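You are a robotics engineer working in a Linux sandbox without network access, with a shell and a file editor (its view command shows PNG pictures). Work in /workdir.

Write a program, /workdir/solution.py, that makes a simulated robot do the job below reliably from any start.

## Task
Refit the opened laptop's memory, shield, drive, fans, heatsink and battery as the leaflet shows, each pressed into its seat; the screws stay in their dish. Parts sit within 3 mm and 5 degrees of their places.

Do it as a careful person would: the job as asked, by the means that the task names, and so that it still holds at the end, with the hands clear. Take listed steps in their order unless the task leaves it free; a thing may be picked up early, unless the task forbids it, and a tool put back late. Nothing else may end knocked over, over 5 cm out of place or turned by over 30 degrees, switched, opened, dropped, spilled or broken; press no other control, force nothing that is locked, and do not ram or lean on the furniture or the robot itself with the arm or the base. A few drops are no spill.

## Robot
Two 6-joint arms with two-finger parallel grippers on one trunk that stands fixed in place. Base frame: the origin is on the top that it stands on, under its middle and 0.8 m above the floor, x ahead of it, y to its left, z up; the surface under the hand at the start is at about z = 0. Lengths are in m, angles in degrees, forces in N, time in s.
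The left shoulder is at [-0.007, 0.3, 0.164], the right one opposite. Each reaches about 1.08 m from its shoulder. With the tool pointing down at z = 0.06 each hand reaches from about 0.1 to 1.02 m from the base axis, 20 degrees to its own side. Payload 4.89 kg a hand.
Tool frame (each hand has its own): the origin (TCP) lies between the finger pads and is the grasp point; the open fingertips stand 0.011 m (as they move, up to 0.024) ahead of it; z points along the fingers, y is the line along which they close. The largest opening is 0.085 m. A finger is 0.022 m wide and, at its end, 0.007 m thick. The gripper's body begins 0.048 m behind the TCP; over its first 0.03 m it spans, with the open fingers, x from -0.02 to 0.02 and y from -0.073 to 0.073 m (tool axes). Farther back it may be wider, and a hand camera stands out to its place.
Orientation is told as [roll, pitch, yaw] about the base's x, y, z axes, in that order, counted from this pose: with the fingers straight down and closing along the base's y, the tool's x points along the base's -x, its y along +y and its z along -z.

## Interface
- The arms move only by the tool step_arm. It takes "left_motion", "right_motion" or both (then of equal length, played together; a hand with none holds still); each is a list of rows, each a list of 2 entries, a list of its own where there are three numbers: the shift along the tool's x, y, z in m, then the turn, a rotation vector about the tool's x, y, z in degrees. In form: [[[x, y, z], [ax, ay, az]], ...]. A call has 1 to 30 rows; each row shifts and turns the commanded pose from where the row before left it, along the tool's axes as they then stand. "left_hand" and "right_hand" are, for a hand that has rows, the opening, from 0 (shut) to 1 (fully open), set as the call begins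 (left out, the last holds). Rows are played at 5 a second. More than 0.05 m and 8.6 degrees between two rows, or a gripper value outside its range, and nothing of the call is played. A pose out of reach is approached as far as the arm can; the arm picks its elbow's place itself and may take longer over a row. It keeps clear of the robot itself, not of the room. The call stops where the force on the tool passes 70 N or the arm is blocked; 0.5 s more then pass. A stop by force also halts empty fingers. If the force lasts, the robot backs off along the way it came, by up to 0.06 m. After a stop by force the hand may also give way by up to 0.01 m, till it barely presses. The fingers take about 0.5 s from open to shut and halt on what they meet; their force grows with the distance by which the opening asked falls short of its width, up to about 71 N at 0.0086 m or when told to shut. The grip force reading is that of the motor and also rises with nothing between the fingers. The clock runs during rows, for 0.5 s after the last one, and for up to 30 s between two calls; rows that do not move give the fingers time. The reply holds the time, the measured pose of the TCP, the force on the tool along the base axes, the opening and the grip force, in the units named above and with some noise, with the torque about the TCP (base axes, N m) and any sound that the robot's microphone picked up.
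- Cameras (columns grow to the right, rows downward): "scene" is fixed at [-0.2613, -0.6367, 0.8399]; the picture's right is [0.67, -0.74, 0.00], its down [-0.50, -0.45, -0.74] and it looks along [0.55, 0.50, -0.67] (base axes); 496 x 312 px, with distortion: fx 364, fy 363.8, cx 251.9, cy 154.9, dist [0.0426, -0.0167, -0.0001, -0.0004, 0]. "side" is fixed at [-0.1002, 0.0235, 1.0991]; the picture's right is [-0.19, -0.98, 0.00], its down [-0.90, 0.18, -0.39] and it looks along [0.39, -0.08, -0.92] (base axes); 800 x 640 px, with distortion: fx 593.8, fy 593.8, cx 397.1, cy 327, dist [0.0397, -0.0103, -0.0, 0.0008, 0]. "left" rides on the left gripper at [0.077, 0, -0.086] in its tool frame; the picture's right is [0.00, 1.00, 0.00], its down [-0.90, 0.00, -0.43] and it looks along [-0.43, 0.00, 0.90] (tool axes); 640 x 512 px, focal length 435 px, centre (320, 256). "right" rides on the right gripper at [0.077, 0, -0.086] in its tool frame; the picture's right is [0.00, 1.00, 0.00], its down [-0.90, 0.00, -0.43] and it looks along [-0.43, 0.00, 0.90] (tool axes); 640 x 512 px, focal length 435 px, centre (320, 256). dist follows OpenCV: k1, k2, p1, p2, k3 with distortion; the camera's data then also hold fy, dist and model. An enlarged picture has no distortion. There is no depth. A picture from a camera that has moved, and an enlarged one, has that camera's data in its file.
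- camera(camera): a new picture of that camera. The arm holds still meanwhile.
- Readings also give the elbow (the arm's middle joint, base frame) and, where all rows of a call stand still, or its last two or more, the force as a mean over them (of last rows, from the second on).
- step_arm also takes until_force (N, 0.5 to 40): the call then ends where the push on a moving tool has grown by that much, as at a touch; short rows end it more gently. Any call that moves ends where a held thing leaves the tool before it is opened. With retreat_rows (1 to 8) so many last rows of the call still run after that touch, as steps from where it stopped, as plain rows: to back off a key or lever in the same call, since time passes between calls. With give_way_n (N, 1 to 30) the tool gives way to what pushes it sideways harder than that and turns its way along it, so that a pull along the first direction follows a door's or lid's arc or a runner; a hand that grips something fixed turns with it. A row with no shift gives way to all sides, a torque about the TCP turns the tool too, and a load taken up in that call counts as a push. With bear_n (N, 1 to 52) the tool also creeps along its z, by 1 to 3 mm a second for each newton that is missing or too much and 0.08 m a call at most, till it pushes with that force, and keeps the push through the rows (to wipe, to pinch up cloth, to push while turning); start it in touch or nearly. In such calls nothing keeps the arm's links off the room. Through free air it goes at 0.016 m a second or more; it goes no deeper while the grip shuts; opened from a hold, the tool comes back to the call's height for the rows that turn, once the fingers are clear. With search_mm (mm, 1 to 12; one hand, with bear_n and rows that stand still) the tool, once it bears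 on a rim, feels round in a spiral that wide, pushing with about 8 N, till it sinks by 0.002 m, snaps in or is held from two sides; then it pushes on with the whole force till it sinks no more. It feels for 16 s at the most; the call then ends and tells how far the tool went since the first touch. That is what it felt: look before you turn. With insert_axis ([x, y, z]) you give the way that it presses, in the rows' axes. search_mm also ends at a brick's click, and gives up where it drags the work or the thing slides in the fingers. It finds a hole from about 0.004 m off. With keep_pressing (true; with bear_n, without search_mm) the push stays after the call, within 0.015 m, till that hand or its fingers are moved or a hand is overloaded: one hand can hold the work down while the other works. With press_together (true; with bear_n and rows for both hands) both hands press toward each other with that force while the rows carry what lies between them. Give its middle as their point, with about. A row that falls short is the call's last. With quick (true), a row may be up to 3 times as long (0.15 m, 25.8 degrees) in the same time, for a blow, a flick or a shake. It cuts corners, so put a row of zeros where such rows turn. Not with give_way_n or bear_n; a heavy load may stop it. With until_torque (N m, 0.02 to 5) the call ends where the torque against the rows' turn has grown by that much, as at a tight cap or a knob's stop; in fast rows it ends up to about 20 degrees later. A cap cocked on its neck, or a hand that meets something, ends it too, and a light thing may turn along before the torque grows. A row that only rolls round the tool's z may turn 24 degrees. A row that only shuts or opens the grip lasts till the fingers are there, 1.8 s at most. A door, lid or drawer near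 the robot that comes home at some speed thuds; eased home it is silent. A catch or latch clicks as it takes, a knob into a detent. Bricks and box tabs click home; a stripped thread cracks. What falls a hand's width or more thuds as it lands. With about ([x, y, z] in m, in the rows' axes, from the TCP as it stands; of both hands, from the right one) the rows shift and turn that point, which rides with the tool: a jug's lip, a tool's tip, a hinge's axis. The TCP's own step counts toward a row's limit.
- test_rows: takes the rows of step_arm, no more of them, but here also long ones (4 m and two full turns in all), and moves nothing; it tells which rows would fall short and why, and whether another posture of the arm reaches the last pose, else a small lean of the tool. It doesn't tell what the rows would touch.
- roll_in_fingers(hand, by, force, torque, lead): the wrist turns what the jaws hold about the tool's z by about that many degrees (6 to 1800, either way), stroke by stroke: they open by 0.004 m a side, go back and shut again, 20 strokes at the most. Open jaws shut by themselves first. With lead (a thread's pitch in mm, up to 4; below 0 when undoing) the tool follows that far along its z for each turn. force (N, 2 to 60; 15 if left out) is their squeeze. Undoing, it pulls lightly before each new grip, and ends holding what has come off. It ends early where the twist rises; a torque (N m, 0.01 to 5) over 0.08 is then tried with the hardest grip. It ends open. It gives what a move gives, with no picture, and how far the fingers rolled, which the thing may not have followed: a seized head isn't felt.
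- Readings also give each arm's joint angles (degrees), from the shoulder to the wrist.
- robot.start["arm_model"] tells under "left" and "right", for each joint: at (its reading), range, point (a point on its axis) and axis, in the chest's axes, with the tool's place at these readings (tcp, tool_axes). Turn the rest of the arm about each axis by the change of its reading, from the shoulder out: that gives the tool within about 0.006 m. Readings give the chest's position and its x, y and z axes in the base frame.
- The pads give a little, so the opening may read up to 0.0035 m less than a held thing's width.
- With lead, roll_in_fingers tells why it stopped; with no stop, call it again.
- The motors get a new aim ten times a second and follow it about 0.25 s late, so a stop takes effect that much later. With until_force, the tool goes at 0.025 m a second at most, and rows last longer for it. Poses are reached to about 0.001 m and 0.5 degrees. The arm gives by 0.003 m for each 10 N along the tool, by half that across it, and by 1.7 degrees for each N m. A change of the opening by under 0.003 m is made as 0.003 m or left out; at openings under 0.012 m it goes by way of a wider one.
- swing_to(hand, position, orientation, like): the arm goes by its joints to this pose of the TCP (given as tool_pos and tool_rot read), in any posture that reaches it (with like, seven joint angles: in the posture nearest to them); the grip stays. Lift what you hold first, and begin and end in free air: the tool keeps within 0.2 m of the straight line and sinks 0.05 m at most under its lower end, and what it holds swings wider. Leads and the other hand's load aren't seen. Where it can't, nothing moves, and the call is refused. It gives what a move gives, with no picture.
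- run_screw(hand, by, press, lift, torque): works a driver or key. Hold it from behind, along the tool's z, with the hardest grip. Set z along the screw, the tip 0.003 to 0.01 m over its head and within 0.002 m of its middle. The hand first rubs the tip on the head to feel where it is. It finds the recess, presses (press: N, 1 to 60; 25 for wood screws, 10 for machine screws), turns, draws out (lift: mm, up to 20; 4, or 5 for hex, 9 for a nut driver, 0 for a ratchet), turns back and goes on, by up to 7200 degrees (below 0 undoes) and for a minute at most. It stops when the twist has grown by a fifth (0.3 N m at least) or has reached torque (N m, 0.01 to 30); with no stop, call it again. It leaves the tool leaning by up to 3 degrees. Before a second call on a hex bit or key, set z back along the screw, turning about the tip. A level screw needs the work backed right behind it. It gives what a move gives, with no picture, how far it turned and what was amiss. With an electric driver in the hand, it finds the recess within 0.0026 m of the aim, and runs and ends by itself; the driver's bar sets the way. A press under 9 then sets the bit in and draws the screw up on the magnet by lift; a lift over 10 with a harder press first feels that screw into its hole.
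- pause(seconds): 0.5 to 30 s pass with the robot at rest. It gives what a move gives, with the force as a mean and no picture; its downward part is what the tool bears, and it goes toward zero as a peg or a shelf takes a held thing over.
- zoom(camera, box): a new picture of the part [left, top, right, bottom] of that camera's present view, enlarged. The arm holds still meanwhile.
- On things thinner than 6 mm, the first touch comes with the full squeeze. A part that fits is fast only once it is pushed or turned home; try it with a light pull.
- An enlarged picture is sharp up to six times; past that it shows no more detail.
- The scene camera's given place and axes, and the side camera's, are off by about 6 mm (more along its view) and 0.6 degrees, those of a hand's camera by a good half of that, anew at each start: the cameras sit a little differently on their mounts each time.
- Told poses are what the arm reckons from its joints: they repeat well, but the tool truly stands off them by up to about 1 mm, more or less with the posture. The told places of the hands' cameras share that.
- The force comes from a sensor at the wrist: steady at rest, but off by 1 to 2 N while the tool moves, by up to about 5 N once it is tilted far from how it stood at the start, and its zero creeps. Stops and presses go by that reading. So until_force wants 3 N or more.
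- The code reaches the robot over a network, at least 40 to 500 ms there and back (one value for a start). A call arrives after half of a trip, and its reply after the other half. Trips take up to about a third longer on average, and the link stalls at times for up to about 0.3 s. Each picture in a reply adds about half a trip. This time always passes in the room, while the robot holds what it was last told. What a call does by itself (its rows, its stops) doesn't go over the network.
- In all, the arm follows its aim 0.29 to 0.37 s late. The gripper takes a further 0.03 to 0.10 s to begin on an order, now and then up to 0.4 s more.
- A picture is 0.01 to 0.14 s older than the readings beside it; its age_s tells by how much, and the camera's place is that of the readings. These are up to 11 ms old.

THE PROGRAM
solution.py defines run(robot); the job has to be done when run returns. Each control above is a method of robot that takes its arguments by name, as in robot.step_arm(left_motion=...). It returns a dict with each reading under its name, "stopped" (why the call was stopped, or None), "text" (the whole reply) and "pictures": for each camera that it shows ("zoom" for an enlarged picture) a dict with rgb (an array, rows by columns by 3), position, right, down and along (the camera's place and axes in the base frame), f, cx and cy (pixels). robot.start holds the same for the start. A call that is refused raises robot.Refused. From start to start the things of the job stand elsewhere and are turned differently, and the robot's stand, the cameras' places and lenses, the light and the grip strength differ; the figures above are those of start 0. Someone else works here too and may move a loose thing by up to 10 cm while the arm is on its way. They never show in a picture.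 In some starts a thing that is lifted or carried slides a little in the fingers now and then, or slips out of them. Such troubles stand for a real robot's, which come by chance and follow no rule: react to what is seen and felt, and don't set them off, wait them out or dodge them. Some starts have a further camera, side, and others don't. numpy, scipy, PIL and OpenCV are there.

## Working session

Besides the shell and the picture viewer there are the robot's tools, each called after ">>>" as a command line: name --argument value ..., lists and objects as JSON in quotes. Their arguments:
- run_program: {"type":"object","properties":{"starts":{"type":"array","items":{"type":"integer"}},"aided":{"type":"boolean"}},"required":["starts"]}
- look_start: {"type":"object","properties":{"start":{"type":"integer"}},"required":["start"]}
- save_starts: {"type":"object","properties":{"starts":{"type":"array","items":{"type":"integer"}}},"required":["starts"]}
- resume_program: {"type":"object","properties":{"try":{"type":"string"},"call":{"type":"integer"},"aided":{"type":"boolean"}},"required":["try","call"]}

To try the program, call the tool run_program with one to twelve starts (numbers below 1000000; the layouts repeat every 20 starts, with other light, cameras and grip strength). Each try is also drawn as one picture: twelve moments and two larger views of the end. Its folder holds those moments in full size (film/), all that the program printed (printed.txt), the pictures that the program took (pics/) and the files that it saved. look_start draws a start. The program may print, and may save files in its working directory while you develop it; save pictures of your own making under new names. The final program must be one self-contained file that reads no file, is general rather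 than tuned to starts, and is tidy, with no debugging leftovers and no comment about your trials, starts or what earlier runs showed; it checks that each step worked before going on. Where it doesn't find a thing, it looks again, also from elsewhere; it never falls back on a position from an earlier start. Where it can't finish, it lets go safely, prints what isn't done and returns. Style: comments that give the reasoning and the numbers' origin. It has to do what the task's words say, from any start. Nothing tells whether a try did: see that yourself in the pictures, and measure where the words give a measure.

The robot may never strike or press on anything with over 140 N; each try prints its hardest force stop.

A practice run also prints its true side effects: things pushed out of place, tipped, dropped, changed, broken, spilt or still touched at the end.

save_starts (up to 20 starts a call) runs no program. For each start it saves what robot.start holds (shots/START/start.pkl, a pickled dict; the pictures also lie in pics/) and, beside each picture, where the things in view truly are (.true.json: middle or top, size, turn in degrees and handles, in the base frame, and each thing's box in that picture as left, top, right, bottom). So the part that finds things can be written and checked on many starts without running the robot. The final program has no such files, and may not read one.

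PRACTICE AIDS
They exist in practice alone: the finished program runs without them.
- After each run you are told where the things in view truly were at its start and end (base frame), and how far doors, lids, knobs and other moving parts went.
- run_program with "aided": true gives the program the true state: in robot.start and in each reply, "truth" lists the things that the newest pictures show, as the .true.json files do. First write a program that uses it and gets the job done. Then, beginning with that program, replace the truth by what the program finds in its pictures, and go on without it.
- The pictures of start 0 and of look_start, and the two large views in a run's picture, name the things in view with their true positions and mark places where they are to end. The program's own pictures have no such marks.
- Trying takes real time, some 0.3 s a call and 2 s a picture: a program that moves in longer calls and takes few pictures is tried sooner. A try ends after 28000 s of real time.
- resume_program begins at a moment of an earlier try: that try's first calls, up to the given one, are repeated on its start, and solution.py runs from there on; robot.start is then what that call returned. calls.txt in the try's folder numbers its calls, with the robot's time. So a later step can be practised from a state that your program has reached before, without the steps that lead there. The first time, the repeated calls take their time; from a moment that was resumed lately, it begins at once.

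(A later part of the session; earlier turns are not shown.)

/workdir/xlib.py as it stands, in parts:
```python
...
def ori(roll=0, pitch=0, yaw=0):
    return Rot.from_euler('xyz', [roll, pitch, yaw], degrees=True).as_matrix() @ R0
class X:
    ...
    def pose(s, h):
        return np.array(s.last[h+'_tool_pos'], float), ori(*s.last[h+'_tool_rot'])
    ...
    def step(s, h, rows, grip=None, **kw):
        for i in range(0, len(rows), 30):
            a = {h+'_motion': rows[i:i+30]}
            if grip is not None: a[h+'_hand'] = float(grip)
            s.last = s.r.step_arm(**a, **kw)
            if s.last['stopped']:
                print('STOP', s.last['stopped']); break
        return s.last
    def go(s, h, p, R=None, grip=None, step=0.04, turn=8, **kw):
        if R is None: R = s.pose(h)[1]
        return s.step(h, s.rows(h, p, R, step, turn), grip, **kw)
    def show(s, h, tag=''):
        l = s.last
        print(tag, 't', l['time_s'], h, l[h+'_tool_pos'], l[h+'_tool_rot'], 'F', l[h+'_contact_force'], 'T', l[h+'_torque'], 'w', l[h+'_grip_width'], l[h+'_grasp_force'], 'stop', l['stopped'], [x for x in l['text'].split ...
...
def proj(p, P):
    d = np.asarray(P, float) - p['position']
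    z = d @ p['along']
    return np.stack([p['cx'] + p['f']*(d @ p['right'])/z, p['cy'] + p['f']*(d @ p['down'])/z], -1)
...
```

View /workdir/v/a.png

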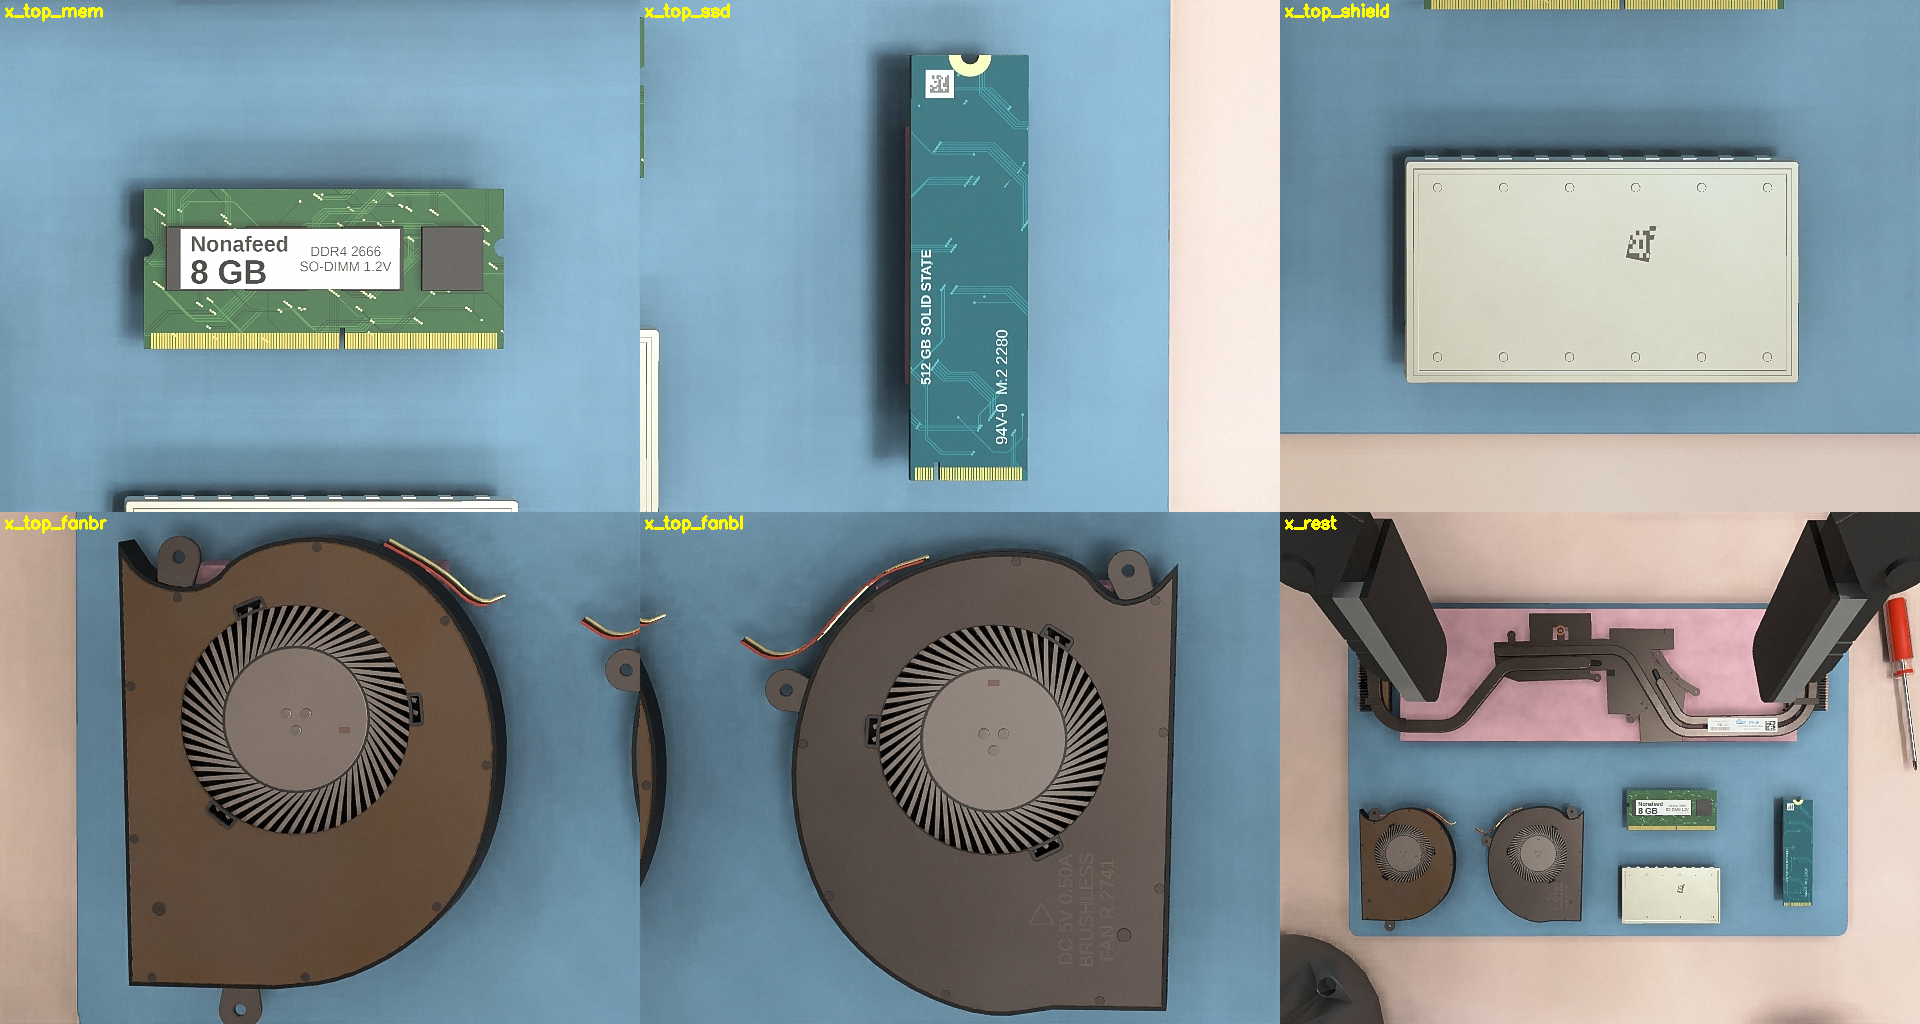

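View /workdir/v/b.png

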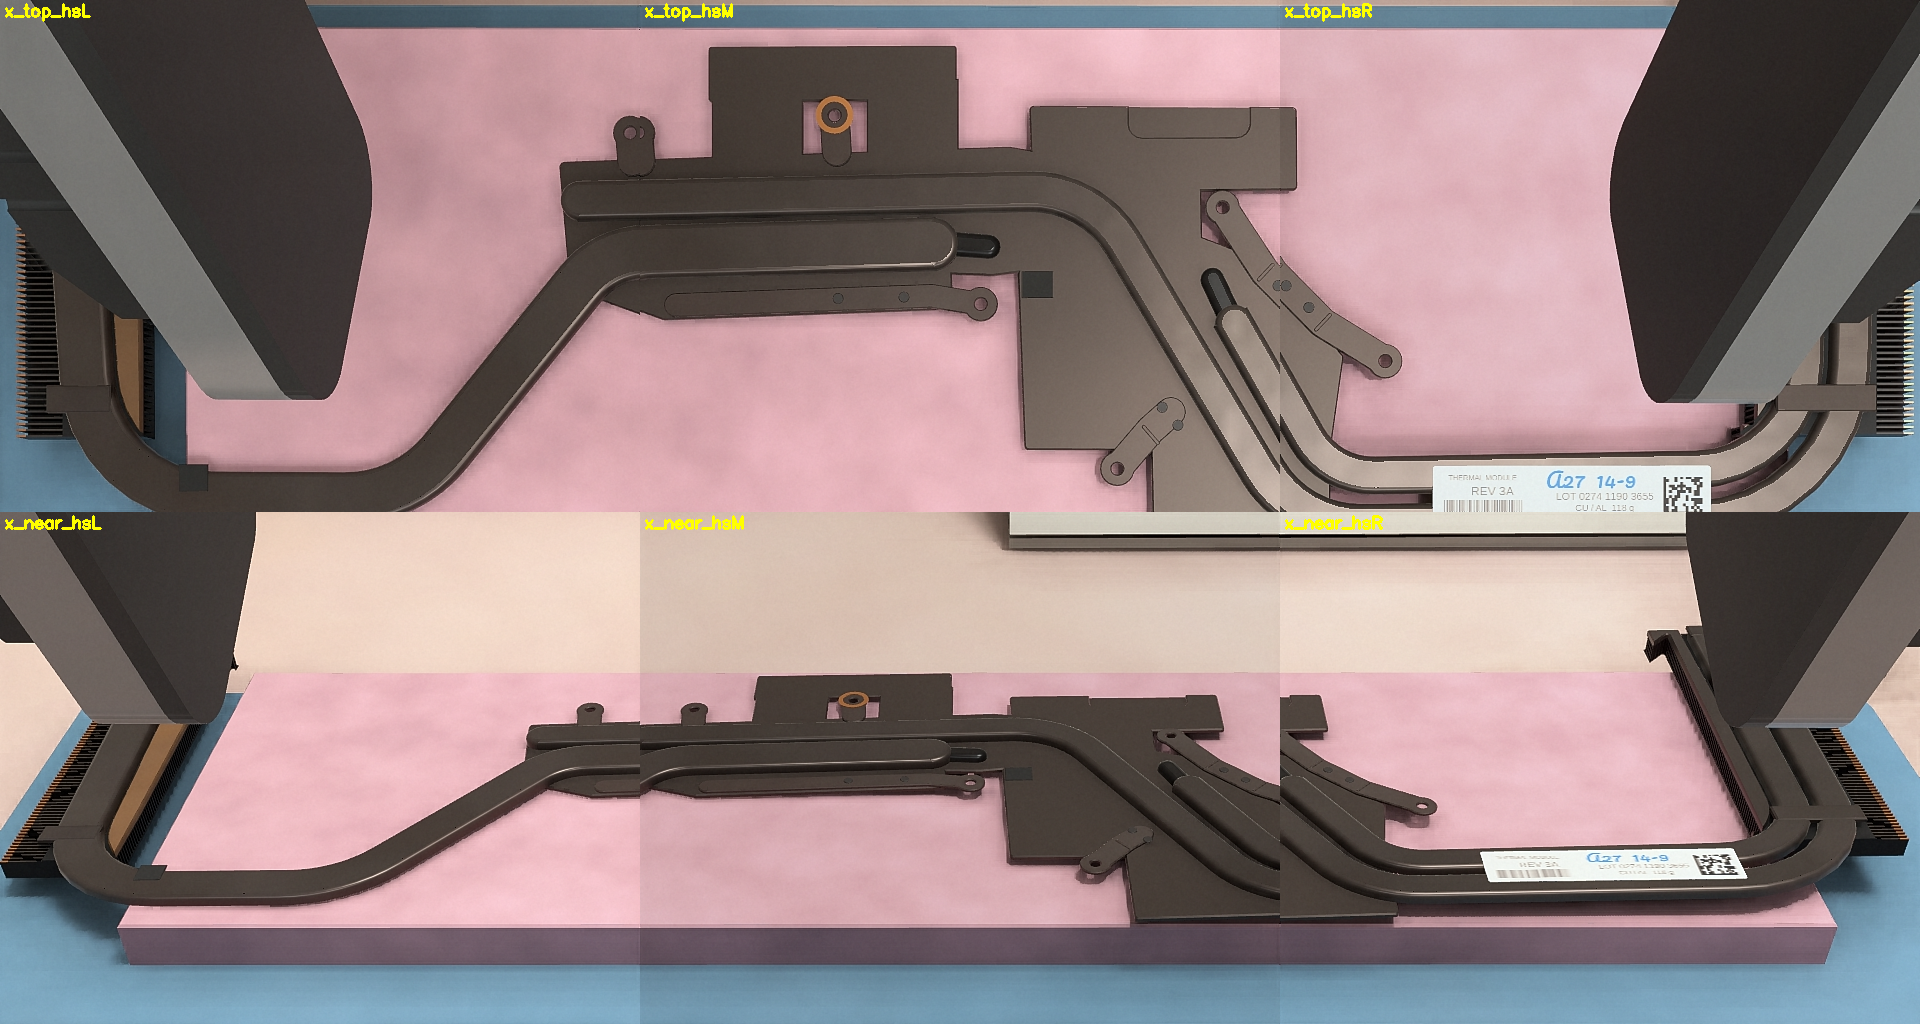

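View /workdir/v/c.png

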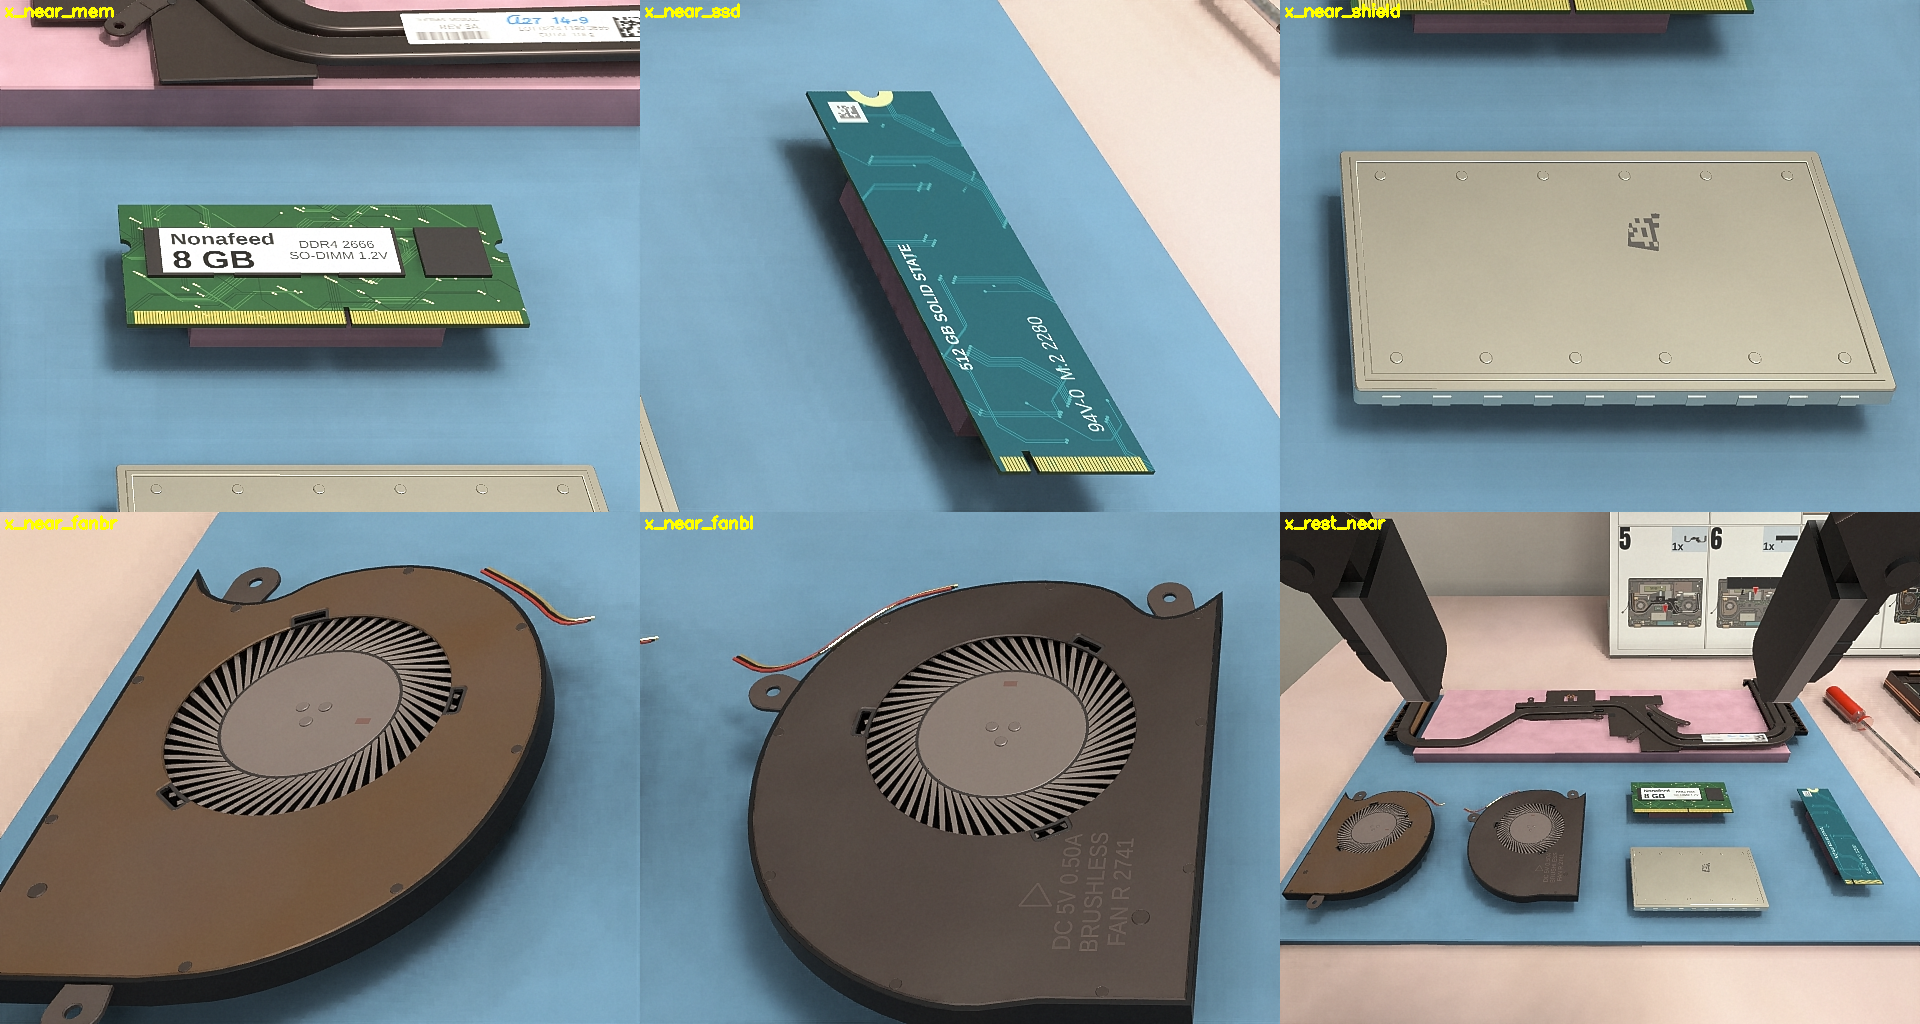

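```bash
cd /workdir; cat > olib.py <<'E'
import numpy as np, cv2, pickle
from xlib import *
def ortho(p, x0, x1, y0, y1, z, res):
    """top view as seen from the robot: up is +x, left is +y"""
    xs = x1 - (np.arange(round((x1-x0)/res))+.5)*res
    ys = y1 - (np.arange(round((y1-y0)/res))+.5)*res
    P = np.stack(np.broadcast_arrays(xs[:,None], ys[None,:], np.array(z)), -1)
    uv = proj(p, P).astype(np.float32) - 0.5
    im = cv2.remap(p['rgb'], uv[...,0], uv[...,1], cv2.INTER_LINEAR)
    h,w = p['rgb'].shape[:2]
    wt = np.clip(np.minimum(np.minimum(uv[...,0], w-1-uv[...,0]), np.minimum(uv[...,1], h-1-uv[...,1])), 0, 40)
    return im, wt
def mosaic(ps, *a):
    acc = 0; W = 1e-6
    for p in ps:
        im, wt = ortho(p, *a); acc = acc + im*wt[...,None]; W = W + wt
    return (acc/W[...,None]).astype(np.uint8)
def grid(im, x1, y1, res, step=0.01, ox=0, oy=0):
    im = im.copy(); h,w = im.shape[:2]
    k = np.floor((x1-ox)/step)
    while (x1-ox-k*step)/res < h:
        v = int(round((x1-ox-k*step)/res)); cv2.line(im,(0,v),(8,v),(255,255,0),1); cv2.putText(im,'%d'%round(k*step*1000),(10,v+4),0,0.35,(255,255,0),1)
        j = np.floor((y1-oy)/step)
        while (y1-oy-j*step)/res < w:
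            u = int(round((y1-oy-j*step)/res)); cv2.circle(im,(u,v),1,(255,255,0),-1); j-=1
        k -= 1
    j = np.floor((y1-oy)/step)
    while (y1-oy-j*step)/res < w:
        u = int(round((y1-oy-j*step)/res)); cv2.line(im,(u,0),(u,8),(255,255,0),1); cv2.putText(im,'%d'%round(j*step*1000),(u-10,20),0,0.35,(255,255,0),1); j-=1
    return im
def sv(f, im): cv2.imwrite(f, np.ascontiguousarray(im[...,::-1]) if im.ndim==3 else im)
E
python3 -c "
from olib import *
S=pickle.load(open('runs/004_start4/shots.pkl','rb'))
print({k:v for k,v in S['lap00'].items() if k not in('rgb','truth','reading')})
m=mosaic([S['lap%d%d'%(i,j)] for i in range(3) for j in range(4)],0.16,0.44,-0.49,-0.11,0.012,0.0002)
sv('v/a.png',grid(m,0.44,-0.11,0.0002,ox=0.3,oy=-0.3))
"
```

```text
{'position': array([ 0.3215, -0.2993,  0.3425]), 'right': array([ 0.0002,  1.    , -0.0017]), 'down': array([ 1.    , -0.0002,  0.0005]), 'along': array([ 0.0005, -0.0017, -1.    ]), 'f': 1740.4, 'cx': 1004.0, 'cy': 848.0, 'age_s': 0.038}
```

View /workdir/v/a.png

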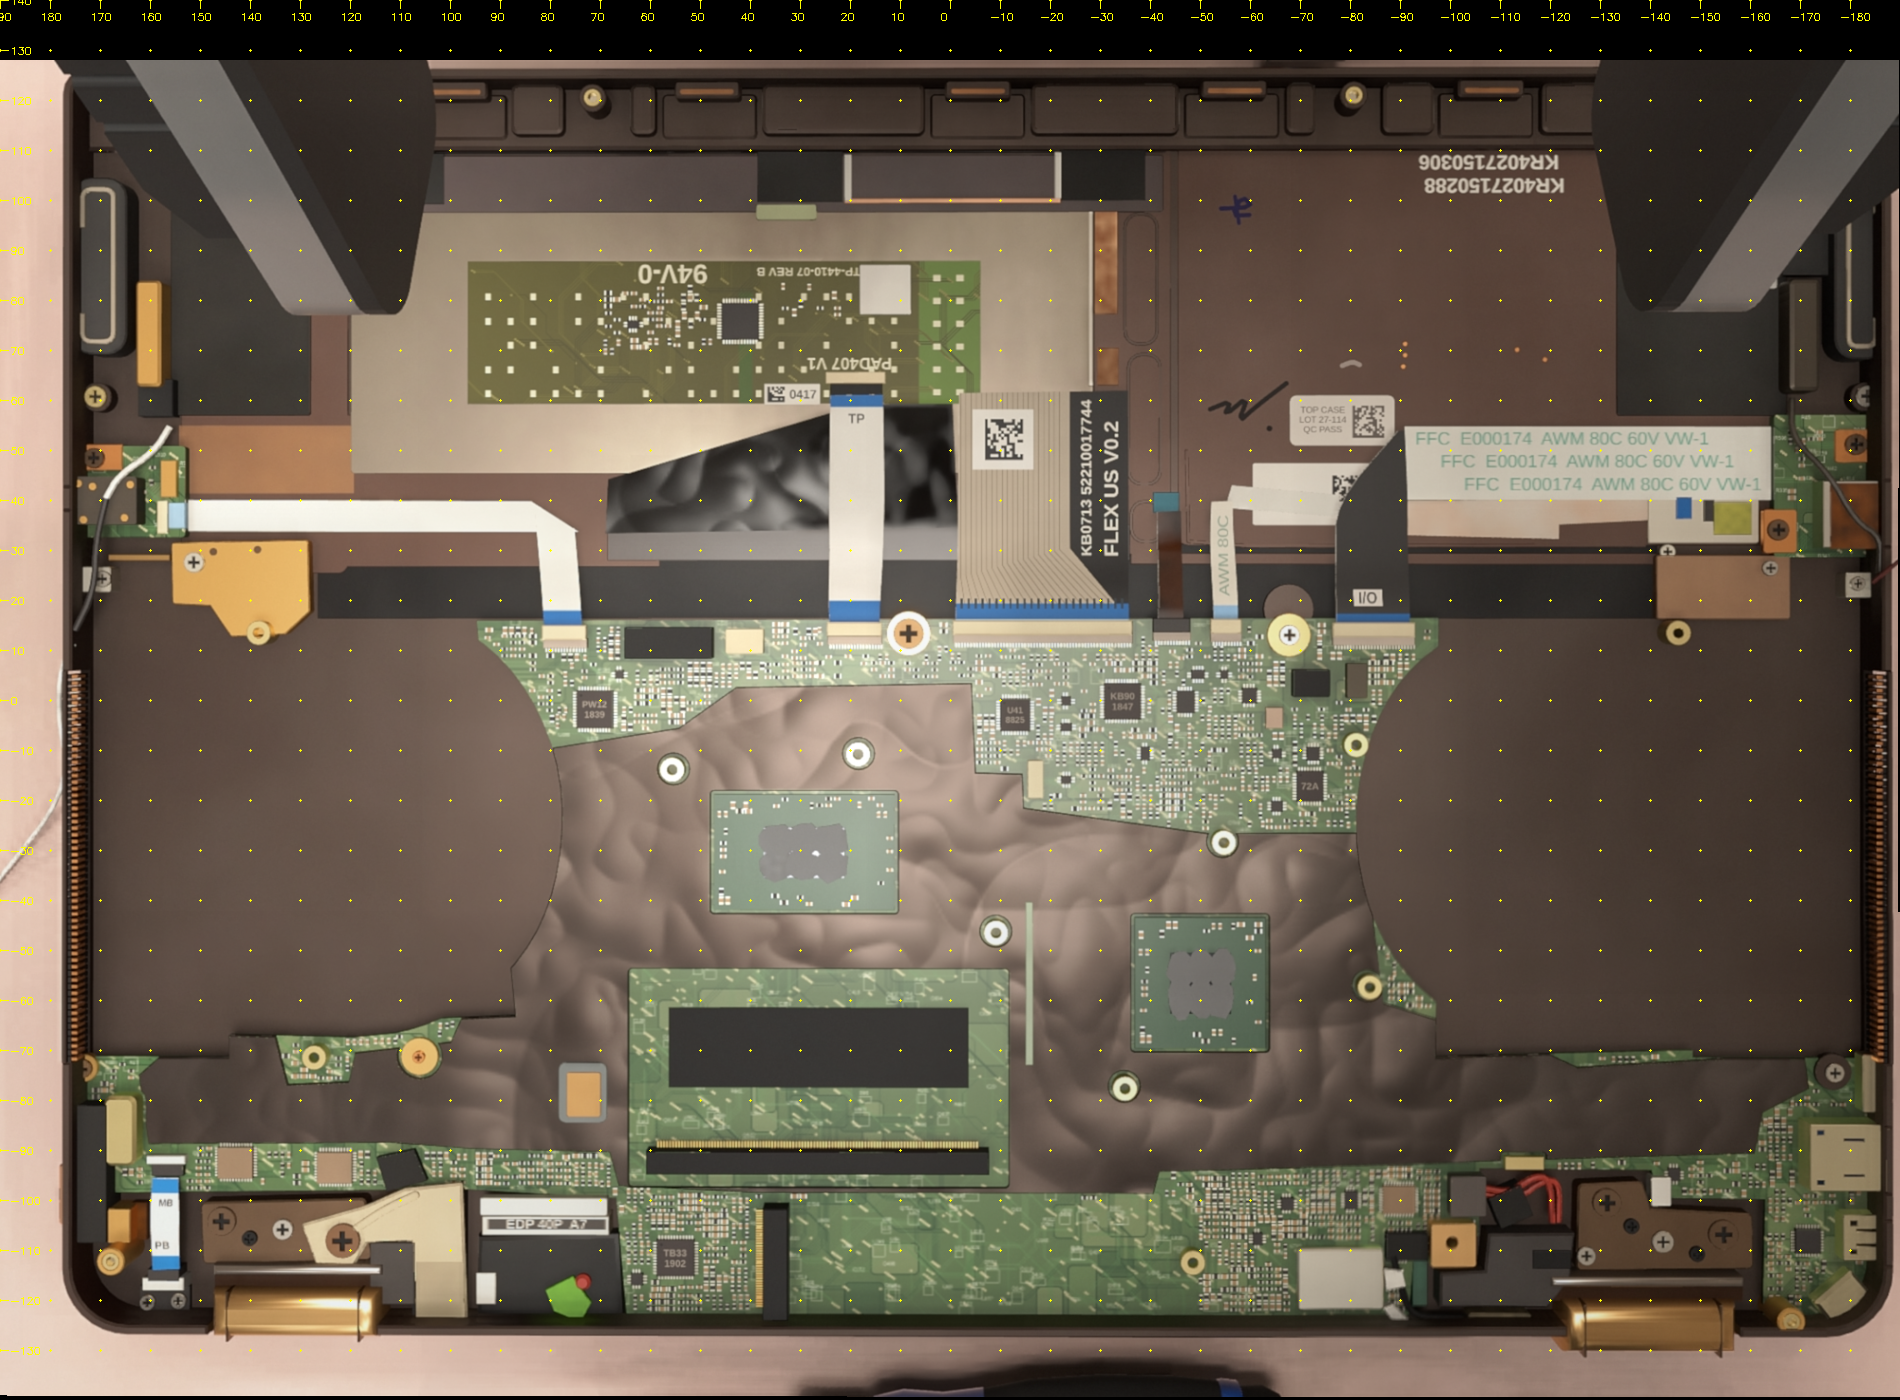

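```bash
cd /workdir; cat > e3.py <<'E'
def test(x, h, p, R, via=True):
    p0, Ra = x.pose(h)
    p1 = np.array([p[0], p[1], 0.12])
    rv = Rot.from_matrix(Ra.T @ R).as_rotvec()
    rows = [[(Ra.T@(p1-p0)).tolist(), np.degrees(rv).tolist()], [(R.T@(np.array(p)-p1)).tolist(), [0,0,0]]]
    try:
        r = x.r.test_rows(**{h+'_motion': rows})
        return r['text'].replace('\n', ' | ')
    except x.r.Refused as e:
        return 'REFUSED '+str(e)
def run(robot):
    x = X(robot)
    x.go('right', [0.45,-0.55,0.25])
    x.go('left', [0.35,0.3,0.2])
    T = {'C ssd':(0.188,0.295), 'C mem':(0.225,0.326), 'C fanL':(0.27,0.42), 'B shield':(0.216,0.479), 'B ssd':(0.251,0.385), 'B mem':(0.281,0.48), 'B fanbl':(0.239,0.586),
         'A ssd':(0.188,-0.305), 'A fanR':(0.27,-0.42), 'A batt':(0.474,-0.43)}
    for n,(a,b) in T.items():
        for yaw in (0, 90, -90, 179):
            print(n, yaw, test(x, 'left', [a,b,0.03], ori(0,0,yaw)))
E
cat xlib.py e3.py > solution.py
```

```text
(no output)
```

>>> run_program --starts '[4]'

```text
start 4: the program ran to its end; ended at 10 s after 42 calls; force stops 0; side effects: none; picture: runs/005_start4/film.png
truly, at the start (base frame, m): memory module middle [0.235, 0.12, 0.016], turned -90.0 degrees; memory shield middle [0.17, 0.12, 0.013], turned -90.0 degrees; teal ssd middle [0.203, 0.025, 0.016], turned 0.0 degrees; brown cooling fan middle [0.191, 0.317, 0.018], turned -90.0 degrees; black cooling fan middle [0.195, 0.227, 0.018], turned -90.0 degrees; heatsink middle [0.342, 0.181, 0.016], turned -90.0 degrees; laptop battery middle [0.474, -0.43, 0.005], turned -90.0 degrees; keyboard ribbon cable middle [0.338, -0.314, 0.009], turned to -0.0 degrees (shut 0.0, open 50.0); sensor ribbon cable middle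 [0.327, -0.35, 0.01], turned to -0.0 degrees (shut 0.0, open 50.0); backlight ribbon cable middle [0.326, -0.339, 0.01], turned to -0.0 degrees (shut 0.0, open 50.0); usb board ribbon cable middle [0.331, -0.38, 0.009], turned to -0.0 degrees (shut 0.0, open 50.0); red antenna lead middle [0.362, -0.503, 0.045], turned to 150.0 degrees (shut 0.0, open 150.0); touchpad ribbon cable middle [0.338, -0.276, 0.009], turned to -0.0 degrees (shut 0.0, open 50.0); keyboard connector latch middle [0.314, -0.314, 0.012], turned to -0.0 degrees (shut 0.0, open 90.0); laptop lid middle [0.299, -0.3, 0.003], turned to -0.0 degrees (shut 0.0, open 135.0); opened laptop middle [0.298, -0.3, 0.012], turned -90.0 degrees
truly, at the end (base frame, m): memory module middle [0.235, 0.12, 0.016], turned -90.0 degrees; memory shield middle [0.17, 0.12, 0.013], turned -90.0 degrees; teal ssd middle [0.203, 0.025, 0.016], turned 0.0 degrees; brown cooling fan middle [0.191, 0.317, 0.018], turned -90.0 degrees; black cooling fan middle [0.195, 0.227, 0.018], turned -90.0 degrees; heatsink middle [0.342, 0.181, 0.016], turned -90.0 degrees; laptop battery middle [0.474, -0.43, 0.005], turned -90.0 degrees; red antenna lead middle [0.362, -0.503, 0.045], turned to 150.0 degrees (shut 0.0, open 150.0); left fan wheel middle [0.203, 0.32, 0.018], turned to 0.0 degrees (shut 0.0, open 360.0); laptop parts rest middle [0.265, 0.175, 0.008], turned -90.0 degrees; right fan wheel middle [0.203, 0.22, 0.018], turned to -0.0 degrees (shut 0.0, open 360.0); nylon spudger middle [0.38, -0.634, 0.003], turned 87.0 degrees; tweezers leg middle [0.313, -0.543, 0.004], turned to -0.0 degrees (shut 0.0, open 3.0); steel tweezers middle [0.323, -0.537, 0.005], turned -90.0 degrees; drive tester middle [0.59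, -0.66, 0.012], turned -90.0 degrees; test button middle [0.584, -0.693, 0.026], slid to -0.0 (shut 0.0, open 0.002)
truly, parts that move: keyboard ribbon cable turns from 0 (shut) to 50 (open) degrees: -0 at the start, -0 to -0 on the way, -0 at the end; sensor ribbon cable turns from 0 (shut) to 50 (open) degrees: -0 at the start, -0 to -0 on the way, -0 at the end; backlight ribbon cable turns from 0 (shut) to 50 (open) degrees: -0 at the start, -0 to -0 on the way, -0 at the end; usb board ribbon cable turns from 0 (shut) to 50 (open) degrees: -0 at the start, -0 to -0 on the way, -0 at the end; red antenna lead turns from 0 (shut) to 150 (open) degrees: 150 at the start, 150 to 150 on the way, 150 at the end; touchpad ribbon cable turns from 0 (shut) to 50 (open) degrees: -0 at the start, -0 to -0 on the way, -0 at the end; keyboard connector latch turns from 0 (shut) to 90 (open) degrees: -0 at the start, -0 to -0 on the way, -0 at the end; laptop lid turns from 0 (shut) to 135 (open) degrees: -0 at the start, -0 to -0 on the way, -0 at the end
d 23.0 degrees; no clear posture reaches the last pose from here)
A ssd -90 left hand would fall short: row 1, 2 (row 1: the arm would meet the other arm; short by 0.126 m and 18.0 degrees; no clear posture reaches the last pose from here)
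A ssd 179 left hand would fall short: row 1, 2 (row 1: joint 6 at its end (1 is at the shoulder); short by 0.212 m and 60.0 degrees; no clear posture reaches the last pose from here)
A fanR 0 left hand would fall short: row 1, 2 (row 1: the arm would meet the other arm; short by 0.187 m and 0.0 degrees; no clear posture reaches the last pose from here; it does with the tool turned by [-11.0, 11.0, 0.0] degrees about the base axes)
A fanR 90 left hand would fall short: row 1, 2 (row 1: the arm would meet the other arm; short by 0.146 m and 18.0 degrees; no clear posture reaches the last pose from here; it does with the tool turned by [-11.0, 11.0, 0.0] degrees about the base axes)
A fanR -90 left hand would fall short: row 1, 2 (row 1: the arm would meet the other arm; short by 0.169 m and 21.0 degrees; no clear posture reaches the last pose from here; it does with the tool turned by [-11.0, 11.0, 0.0] degrees about the base axes)
A fanR 179 left hand would fall short: row 1, 2 (row 1: joint 6 at its end (1 is at the shoulder); short by 0.244 m and 60.0 degrees; no clear posture reaches the last pose from here; it does with the tool turned by [-10.0, 11.0, 0.0] degrees about the base axes)
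A batt 0 left hand would fall short: row 1, 2 (row 1: joint 3 at its end (1 is at the shoulder); short by 0.046 m and 0.0 degrees; no clear posture reaches the last pose from here; it does with the tool turned by [-30.0, 0.0, 0.0] degrees about the base axes)
A batt 90 left hand would fall short: row 1, 2 (row 1: joint 3 at its end (1 is at the shoulder); short by 0.046 m and 5.0 degrees; no clear posture reaches the last pose from here; it does with the tool turned by [-21.0, -21.0, 0.0] degrees about the base axes)
A batt -90 left hand would fall short: row 1, 2 (row 1: joint 3 at its end (1 is at the shoulder); short by 0.046 m and 5.0 degrees; no clear posture reaches the last pose from here; it does with the tool turned by [-21.0, -21.0, 0.0] degrees about the base axes)
A batt 179 left hand would fall short: row 1, 2 (row 1: joint 6 at its end (1 is at the shoulder); short by 0.217 m and 52.0 degrees; no clear posture reaches the last pose from here; it does with the tool turned by [-22.0, -21.0, 0.0] degrees about the base axes)
```

```bash
cd /workdir; sed 's/left hand would fall short//; s/(1 is at the shoulder)//' runs/005_start4/printed.txt | head -32
```

```text
C ssd 0 : row 1, 2 (row 1: the arm would meet the robot's body; short by 0.037 m and 0.0 degrees; no clear posture reaches the last pose from here; it does with the tool turned by [0.0, 30.0, 0.0] degrees about the base axes)
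C ssd 90 : row 1, 2 (row 1: the arm would meet the robot's body; short by 0.042 m and 20.0 degrees; no clear posture reaches the last pose from here; it does with the tool turned by [11.0, 11.0, 0.0] degrees about the base axes)
C ssd -90 : row 1, 2 (row 1: the arm would meet the robot's body; short by 0.045 m and 22.0 degrees; no clear posture reaches the last pose from here; it does with the tool turned by [11.0, 11.0, 0.0] degrees about the base axes)
C ssd 179 : row 1, 2 (row 1: the arm would meet the robot's body; short by 0.012 m and 12.0 degrees; no clear posture reaches the last pose from here; it does with the tool turned by [15.0, 0.0, 0.0] degrees about the base axes)
C mem 0 : row 1, 2 (row 1: the arm would meet the robot's body; short by 0.02 m and 0.0 degrees; no clear posture reaches the last pose from here; it does with the tool turned by [11.0, 11.0, 0.0] degrees about the base axes)
C mem 90 : row 1, 2 (row 1: the arm would meet the robot's body; short by 0.021 m and 12.0 degrees; no clear posture reaches the last pose from here; it does with the tool turned by [0.0, 15.0, 0.0] degrees about the base axes)
C mem -90 : row 1, 2 (row 1: the arm would meet the robot's body; short by 0.025 m and 15.0 degrees; no clear posture reaches the last pose from here; it does with the tool turned by [0.0, 15.0, 0.0] degrees about the base axes)
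C mem 179 : row 2 (row 2: the arm would meet the robot's body; short by 0.087 m and 0.0 degrees; no clear posture reaches the last pose from here; it does with the tool turned by [15.0, 0.0, 0.0] degrees about the base axes)
C fanL 0 : row 2 (row 2: the arm would meet the robot's body; short by 0.035 m and 0.0 degrees; no clear posture reaches the last pose from here; it does with the tool turned by [-11.0, 11.0, 0.0] degrees about the base axes)
C fanL 90 : row 2 (row 2: the arm would meet the robot's body; short by 0.035 m and 0.0 degrees; no clear posture reaches the last pose from here; it does with the tool turned by [-11.0, 11.0, 0.0] degrees about the base axes)
C fanL -90 : row 2 (row 2: the arm would meet the robot's body; short by 0.035 m and 0.0 degrees; no clear posture reaches the last pose from here; it does with the tool turned by [0.0, 15.0, 0.0] degrees about the base axes)
C fanL 179 : row 2 (row 2: the arm would meet the robot's body; short by 0.035 m and 0.0 degrees; no clear posture reaches the last pose from here; it does with the tool turned by [15.0, 0.0, 0.0] degrees about the base axes)
B shield 0 : row 1, 2 (row 1: the arm would meet the robot's body; short by 0.081 m and 0.0 degrees; no clear posture reaches the last pose from here; it does with the tool turned by [-21.0, 21.0, 0.0] degrees about the base axes)
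B shield 90 : row 1, 2 (row 1: the arm would meet the robot's body; short by 0.081 m and 31.0 degrees; no clear posture reaches the last pose from here; it does with the tool turned by [-21.0, 21.0, 0.0] degrees about the base axes)
B shield -90 : row 1, 2 (row 1: the arm would meet the robot's body; short by 0.091 m and 35.0 degrees; no clear posture reaches the last pose from here; it does with the tool turned by [11.0, 11.0, 0.0] degrees about the base axes)
B shield 179 : row 1, 2 (row 1: the arm would meet the robot's body; short by 0.09 m and 68.0 degrees; no clear posture reaches the last pose from here; it does with the tool turned by [11.0, 10.0, 0.0] degrees about the base axes)
B ssd 0 : row 1, 2 (row 1: the arm would meet the robot's body; short by 0.005 m and 0.0 degrees; no clear posture reaches the last pose from here; it does with the tool turned by [-11.0, 11.0, 0.0] degrees about the base axes)
B ssd 90 : row 1, 2 (row 1: the arm would meet the robot's body; short by 0.008 m and 5.0 degrees; another posture of the arm reaches the last pose)
B ssd -90 : row 1, 2 (row 1: the arm would meet the robot's body; short by 0.022 m and 13.0 degrees; another posture of the arm reaches the last pose)
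B ssd 179 : row 2 (row 2: the arm would meet the robot's body; short by 0.044 m and 0.0 degrees; another posture of the arm reaches the last pose)
B mem 0 : row 2 (row 2: the arm would meet the robot's body; short by 0.02 m and 0.0 degrees; no clear posture reaches the last pose from here; it does with the tool turned by [-15.0, 0.0, 0.0] degrees about the base axes)
B mem 90 : row 2 (row 2: the arm would meet the robot's body; short by 0.02 m and 0.0 degrees; no clear posture reaches the last pose from here; it does with the tool turned by [-15.0, 0.0, 0.0] degrees about the base axes)
B mem -90 : row 2 (row 2: the arm would meet the robot's body; short by 0.02 m and 0.0 degrees; no clear posture reaches the last pose from here; it does with the tool turned by [0.0, 15.0, 0.0] degrees about the base axes)
B mem 179 : row 2 (row 2: the arm would meet the robot's body; short by 0.02 m and 0.0 degrees; no clear posture reaches the last pose from here; it does with the tool turned by [15.0, 0.0, 0.0] degrees about the base axes)
B fanbl 0 every row is in reach
B fanbl 90 every row is in reach
B fanbl -90 every row is in reach
B fanbl 179 every row is in reach
A ssd 0 : row 1, 2 (row 1: the arm would meet the other arm; short by 0.126 m and 0.0 degrees; no clear posture reaches the last pose from here)
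A ssd 90 : row 1, 2 (row 1: the arm would meet the other arm; short by 0.161 m and 23.0 degrees; no clear posture reaches the last pose from here)
A ssd -90 : row 1, 2 (row 1: the arm would meet the other arm; short by 0.126 m and 18.0 degrees; no clear posture reaches the last pose from here)
A ssd 179 : row 1, 2 (row 1: joint 6 at its end ; short by 0.212 m and 60.0 degrees; no clear posture reaches the last pose from here)
```

```bash
cd /workdir; cat >> xlib.py <<'E'
def touch(x, h, zmin, f=3.5, step=0.001, grip=None):
    p, R = x.pose(h)
    n = int(np.ceil((p[2]-zmin)/step))
    rows = [[(R.T@np.array([0,0,-step])).tolist(), [0,0,0]]]*n
    for i in range(0, n, 30):
        x.last = x.r.step_arm(**{h+'_motion': rows[i:i+30]}, until_force=f)
        if x.last['stopped']: break
    return x.last
def still(x, h, grip=None, n=2):
    return x.step(h, [[[0,0,0],[0,0,0]]]*n, grip)
E
cat > e4.py <<'E'
def run(robot):
    x = X(robot)
    h = 'right'
    P = [0.30,-0.40]
    P = [0.19,-0.13]
    for tilt, ws in ((0,(1,0.94,0.8,0.6,0.5,0.25,0.0)), (15,(1,0.8,0)), (30,(1,0.8,0))):
        for w in ws:
            R = ori(0,tilt,0)
            x.go(h, [P[0],P[1],0.06], R, w); still(x,h,None,3)
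            x.go(h, [P[0],P[1],0.032], R)
            touch(x, h, 0.005)
            x.show(h, 'tilt %d w %.2f'%(tilt,w))
            if tilt==0 and w==1: print(x.last['text'])
            x.last = robot.pause(seconds=0.5); x.show(h, '    pause')
    x.go(h, [P[0],P[1],0.06], ori(), 0)
    L = np.array([0.35,0.05])
    pts = dict(memC=(-75,26),memL=(-75,68),memR=(-75,-16),memSock=(-92,26),memFar=(-48,26),ssdC=(-111,-8),ssdL=(-111,42),ssdR=(-111,-52),rimNear=(-135,0),
               fanL=(-30,130),fanLin=(-30,80),fanLout=(-30,165),rimL=(-30,184),fanR=(-30,-125),fanRin=(-30,-78),cpu=(-30,34),gpu=(-56,-45),bat=(80,0),batR=(80,-100),batNear=(34,10),batNearR=(34,-60),rimFar=(122,0))
    for n,(a,b) in pts.items():
        q = L+np.array([a,b])*1e-3
        x.go(h, [q[0],q[1],0.052], ori()); x.go(h, [q[0],q[1],0.046], ori())
        touch(x, h, 0.02)
        x.show(h, n)
        p,R = x.pose(h); x.go(h, [p[0],p[1],0.055], ori())
E
cat xlib.py e4.py > solution.py
```

```text
(no output)
```

>>> run_program --starts '[12]'

```text
start 12: the program ran to its end; ended at 273 s after 154 calls; force stops 0; side effects: none; picture: runs/006_start12/film.png
truly, at the start (base frame, m): memory module middle [0.281, 0.48, 0.016], turned -89.0 degrees; memory shield middle [0.216, 0.479, 0.013], turned -89.0 degrees; teal ssd middle [0.251, 0.385, 0.016], turned 1.0 degrees; brown cooling fan middle [0.233, 0.677, 0.018], turned -89.0 degrees; black cooling fan middle [0.239, 0.586, 0.018], turned -89.0 degrees; heatsink middle [0.387, 0.543, 0.016], turned -89.0 degrees; laptop battery middle [0.524, -0.08, 0.005], turned -90.0 degrees; keyboard connector latch middle [0.365, 0.036, 0.012], turned to -0.0 degrees (shut 0.0, open 90.0); touchpad connector latch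 middle [0.364, 0.074, 0.012], turned to -0.0 degrees (shut 0.0, open 90.0); keyboard ribbon cable middle [0.388, 0.036, 0.009], turned to -0.0 degrees (shut 0.0, open 50.0); touchpad ribbon cable middle [0.388, 0.073, 0.009], turned to -0.0 degrees (shut 0.0, open 50.0); backlight ribbon cable middle [0.376, 0.011, 0.01], turned to -0.0 degrees (shut 0.0, open 50.0); sensor ribbon cable middle [0.377, 0.0, 0.01], turned to -0.0 degrees (shut 0.0, open 50.0); opened laptop middle [0.348, 0.05, 0.012], turned -90.0 degrees; usb board connector latch middle [0.364, -0.029, 0.012], turned to -0.0 degrees (shut 0.0, open 90.0); laptop lid middle [0.349, 0.05, 0.003], turned to -0.0 degrees (shut 0.0, open 135.0)
truly, at the end (base frame, m): memory module middle [0.281, 0.48, 0.016], turned -89.0 degrees; memory shield middle [0.216, 0.479, 0.013], turned -89.0 degrees; teal ssd middle [0.251, 0.385, 0.016], turned 1.0 degrees; brown cooling fan middle [0.233, 0.677, 0.018], turned -89.0 degrees; black cooling fan middle [0.239, 0.586, 0.018], turned -89.0 degrees; heatsink middle [0.387, 0.543, 0.016], turned -89.0 degrees; laptop battery middle [0.524, -0.08, 0.005], turned -90.0 degrees; keyboard ribbon cable middle [0.388, 0.036, 0.009], turned to 0.0 degrees (shut 0.0, open 50.0); touchpad ribbon cable middle [0.388, 0.073, 0.009], turned to -0.0 degrees (shut 0.0, open 50.0); backlight ribbon cable middle [0.376, 0.011, 0.01], turned to -0.0 degrees (shut 0.0, open 50.0); keyboard connector latch middle [0.365, 0.036, 0.012], turned to -0.0 degrees (shut 0.0, open 90.0); sensor ribbon cable middle [0.377, 0.0, 0.01], turned to -0.0 degrees (shut 0.0, open 50.0); usb board ribbon cable middle [0.381, -0.03, 0.009], turned to -0.0 degrees (shut 0.0, open 50.0); laptop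 lid middle [0.349, 0.05, 0.003], turned to -0.0 degrees (shut 0.0, open 135.0); audio board ribbon cable middle [0.375, 0.133, 0.01], turned to -0.0 degrees (shut 0.0, open 50.0); opened laptop middle [0.348, 0.05, 0.012], turned -90.0 degrees
truly, parts that move: keyboard connector latch turns from 0 (shut) to 90 (open) degrees: -0 at the start, -0 to -0 on the way, -0 at the end; touchpad connector latch turns from 0 (shut) to 90 (open) degrees: -0 at the start, -0 to -0 on the way, -0 at the end; keyboard ribbon cable turns from 0 (shut) to 50 (open) degrees: -0 at the start, -0 to -0 on the way, 0 at the end; touchpad ribbon cable turns from 0 (shut) to 50 (open) degrees: -0 at the start, -0 to -0 on the way, -0 at the end; backlight ribbon cable turns from 0 (shut) to 50 (open) degrees: -0 at the start, -0 to -0 on the way, -0 at the end; sensor ribbon cable turns from 0 (shut) to 50 (open) degrees: -0 at the start, -0 to -0 on the way, -0 at the end; usb board connector latch turns from 0 (shut) to 90 (open) degrees: -0 at the start, -0 to -0 on the way, -0 at the end; laptop lid turns from 0 (shut) to 135 (open) degrees: -0 at the start, -0 to -0 on the way, -0 at the end
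0.0, 0.5, 0.8] T [-0.06, 0.03, 0.01] w 0.0 50.2 stop stopped in row 17 (right hand): the force on the tool changed by as much as was asked; the commanded pose now lies on the row's line, as far along as the tool got []
fanRin t 220.9 right [0.3207, -0.0276, 0.0335] [0.1, 0.3, -0.2] F [-0.6, 0.2, 0.5] T [-0.05, -0.07, 0.02] w 0.0 49.7 stop stopped in row 16 (right hand): the force on the tool changed by as much as was asked; the commanded pose now lies on the row's line, as far along as the tool got []
cpu t 227.8 right [0.3207, 0.0838, 0.0347] [0.3, 0.3, 0.3] F [-0.2, 0.2, 0.3] T [-0.05, -0.04, 0.01] w 0.0 49.5 stop stopped in row 14 (right hand): the force on the tool changed by as much as was asked; the commanded pose now lies on the row's line, as far along as the tool got []
gpu t 234.8 right [0.2942, 0.0051, 0.0347] [-0.1, -0.2, 0.3] F [0.0, 0.5, 0.0] T [-0.05, -0.01, 0.01] w 0.0 49.7 stop stopped in row 14 (right hand): the force on the tool changed by as much as was asked; the commanded pose now lies on the row's line, as far along as the tool got []
bat t 242.7 right [0.4298, 0.0495, 0.0316] [0.2, 0.1, -0.2] F [0.0, 0.4, 0.1] T [-0.04, 0.01, 0.0] w 0.0 49.5 stop stopped in row 18 (right hand): the force on the tool changed by as much as was asked; the commanded pose now lies on the row's line, as far along as the tool got []
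batR t 250.4 right [0.43, -0.0494, 0.0313] [-0.2, 0.2, -0.2] F [-0.3, 0.4, 0.2] T [-0.04, -0.01, 0.01] w 0.0 49.8 stop stopped in row 17 (right hand): the force on the tool changed by as much as was asked; the commanded pose now lies on the row's line, as far along as the tool got []
batNear t 258.2 right [0.3843, 0.0591, 0.0313] [0.4, 0.0, -0.1] F [0.3, 0.8, 0.3] T [-0.08, 0.02, -0.01] w 0.0 49.4 stop stopped in row 18 (right hand): the force on the tool changed by as much as was asked; the commanded pose now lies on the row's line, as far along as the tool got []
batNearR t 265.8 right [0.3838, -0.0094, 0.0315] [-0.1, 0.1, 0.4] F [0.0, 0.3, 0.3] T [-0.03, 0.02, 0.01] w 0.0 49.2 stop stopped in row 18 (right hand): the force on the tool changed by as much as was asked; the commanded pose now lies on the row's line, as far along as the tool got []
rimFar t 271.8 right [0.4718, 0.0496, 0.04] [-0.1, 0.1, -0.1] F [-0.3, 0.1, 0.6] T [-0.01, -0.02, 0.02] w 0.0 49.8 stop stopped in row 9 (right hand): the force on the tool changed by as much as was asked; the commanded pose now lies on the row's line, as far along as the tool got []
```

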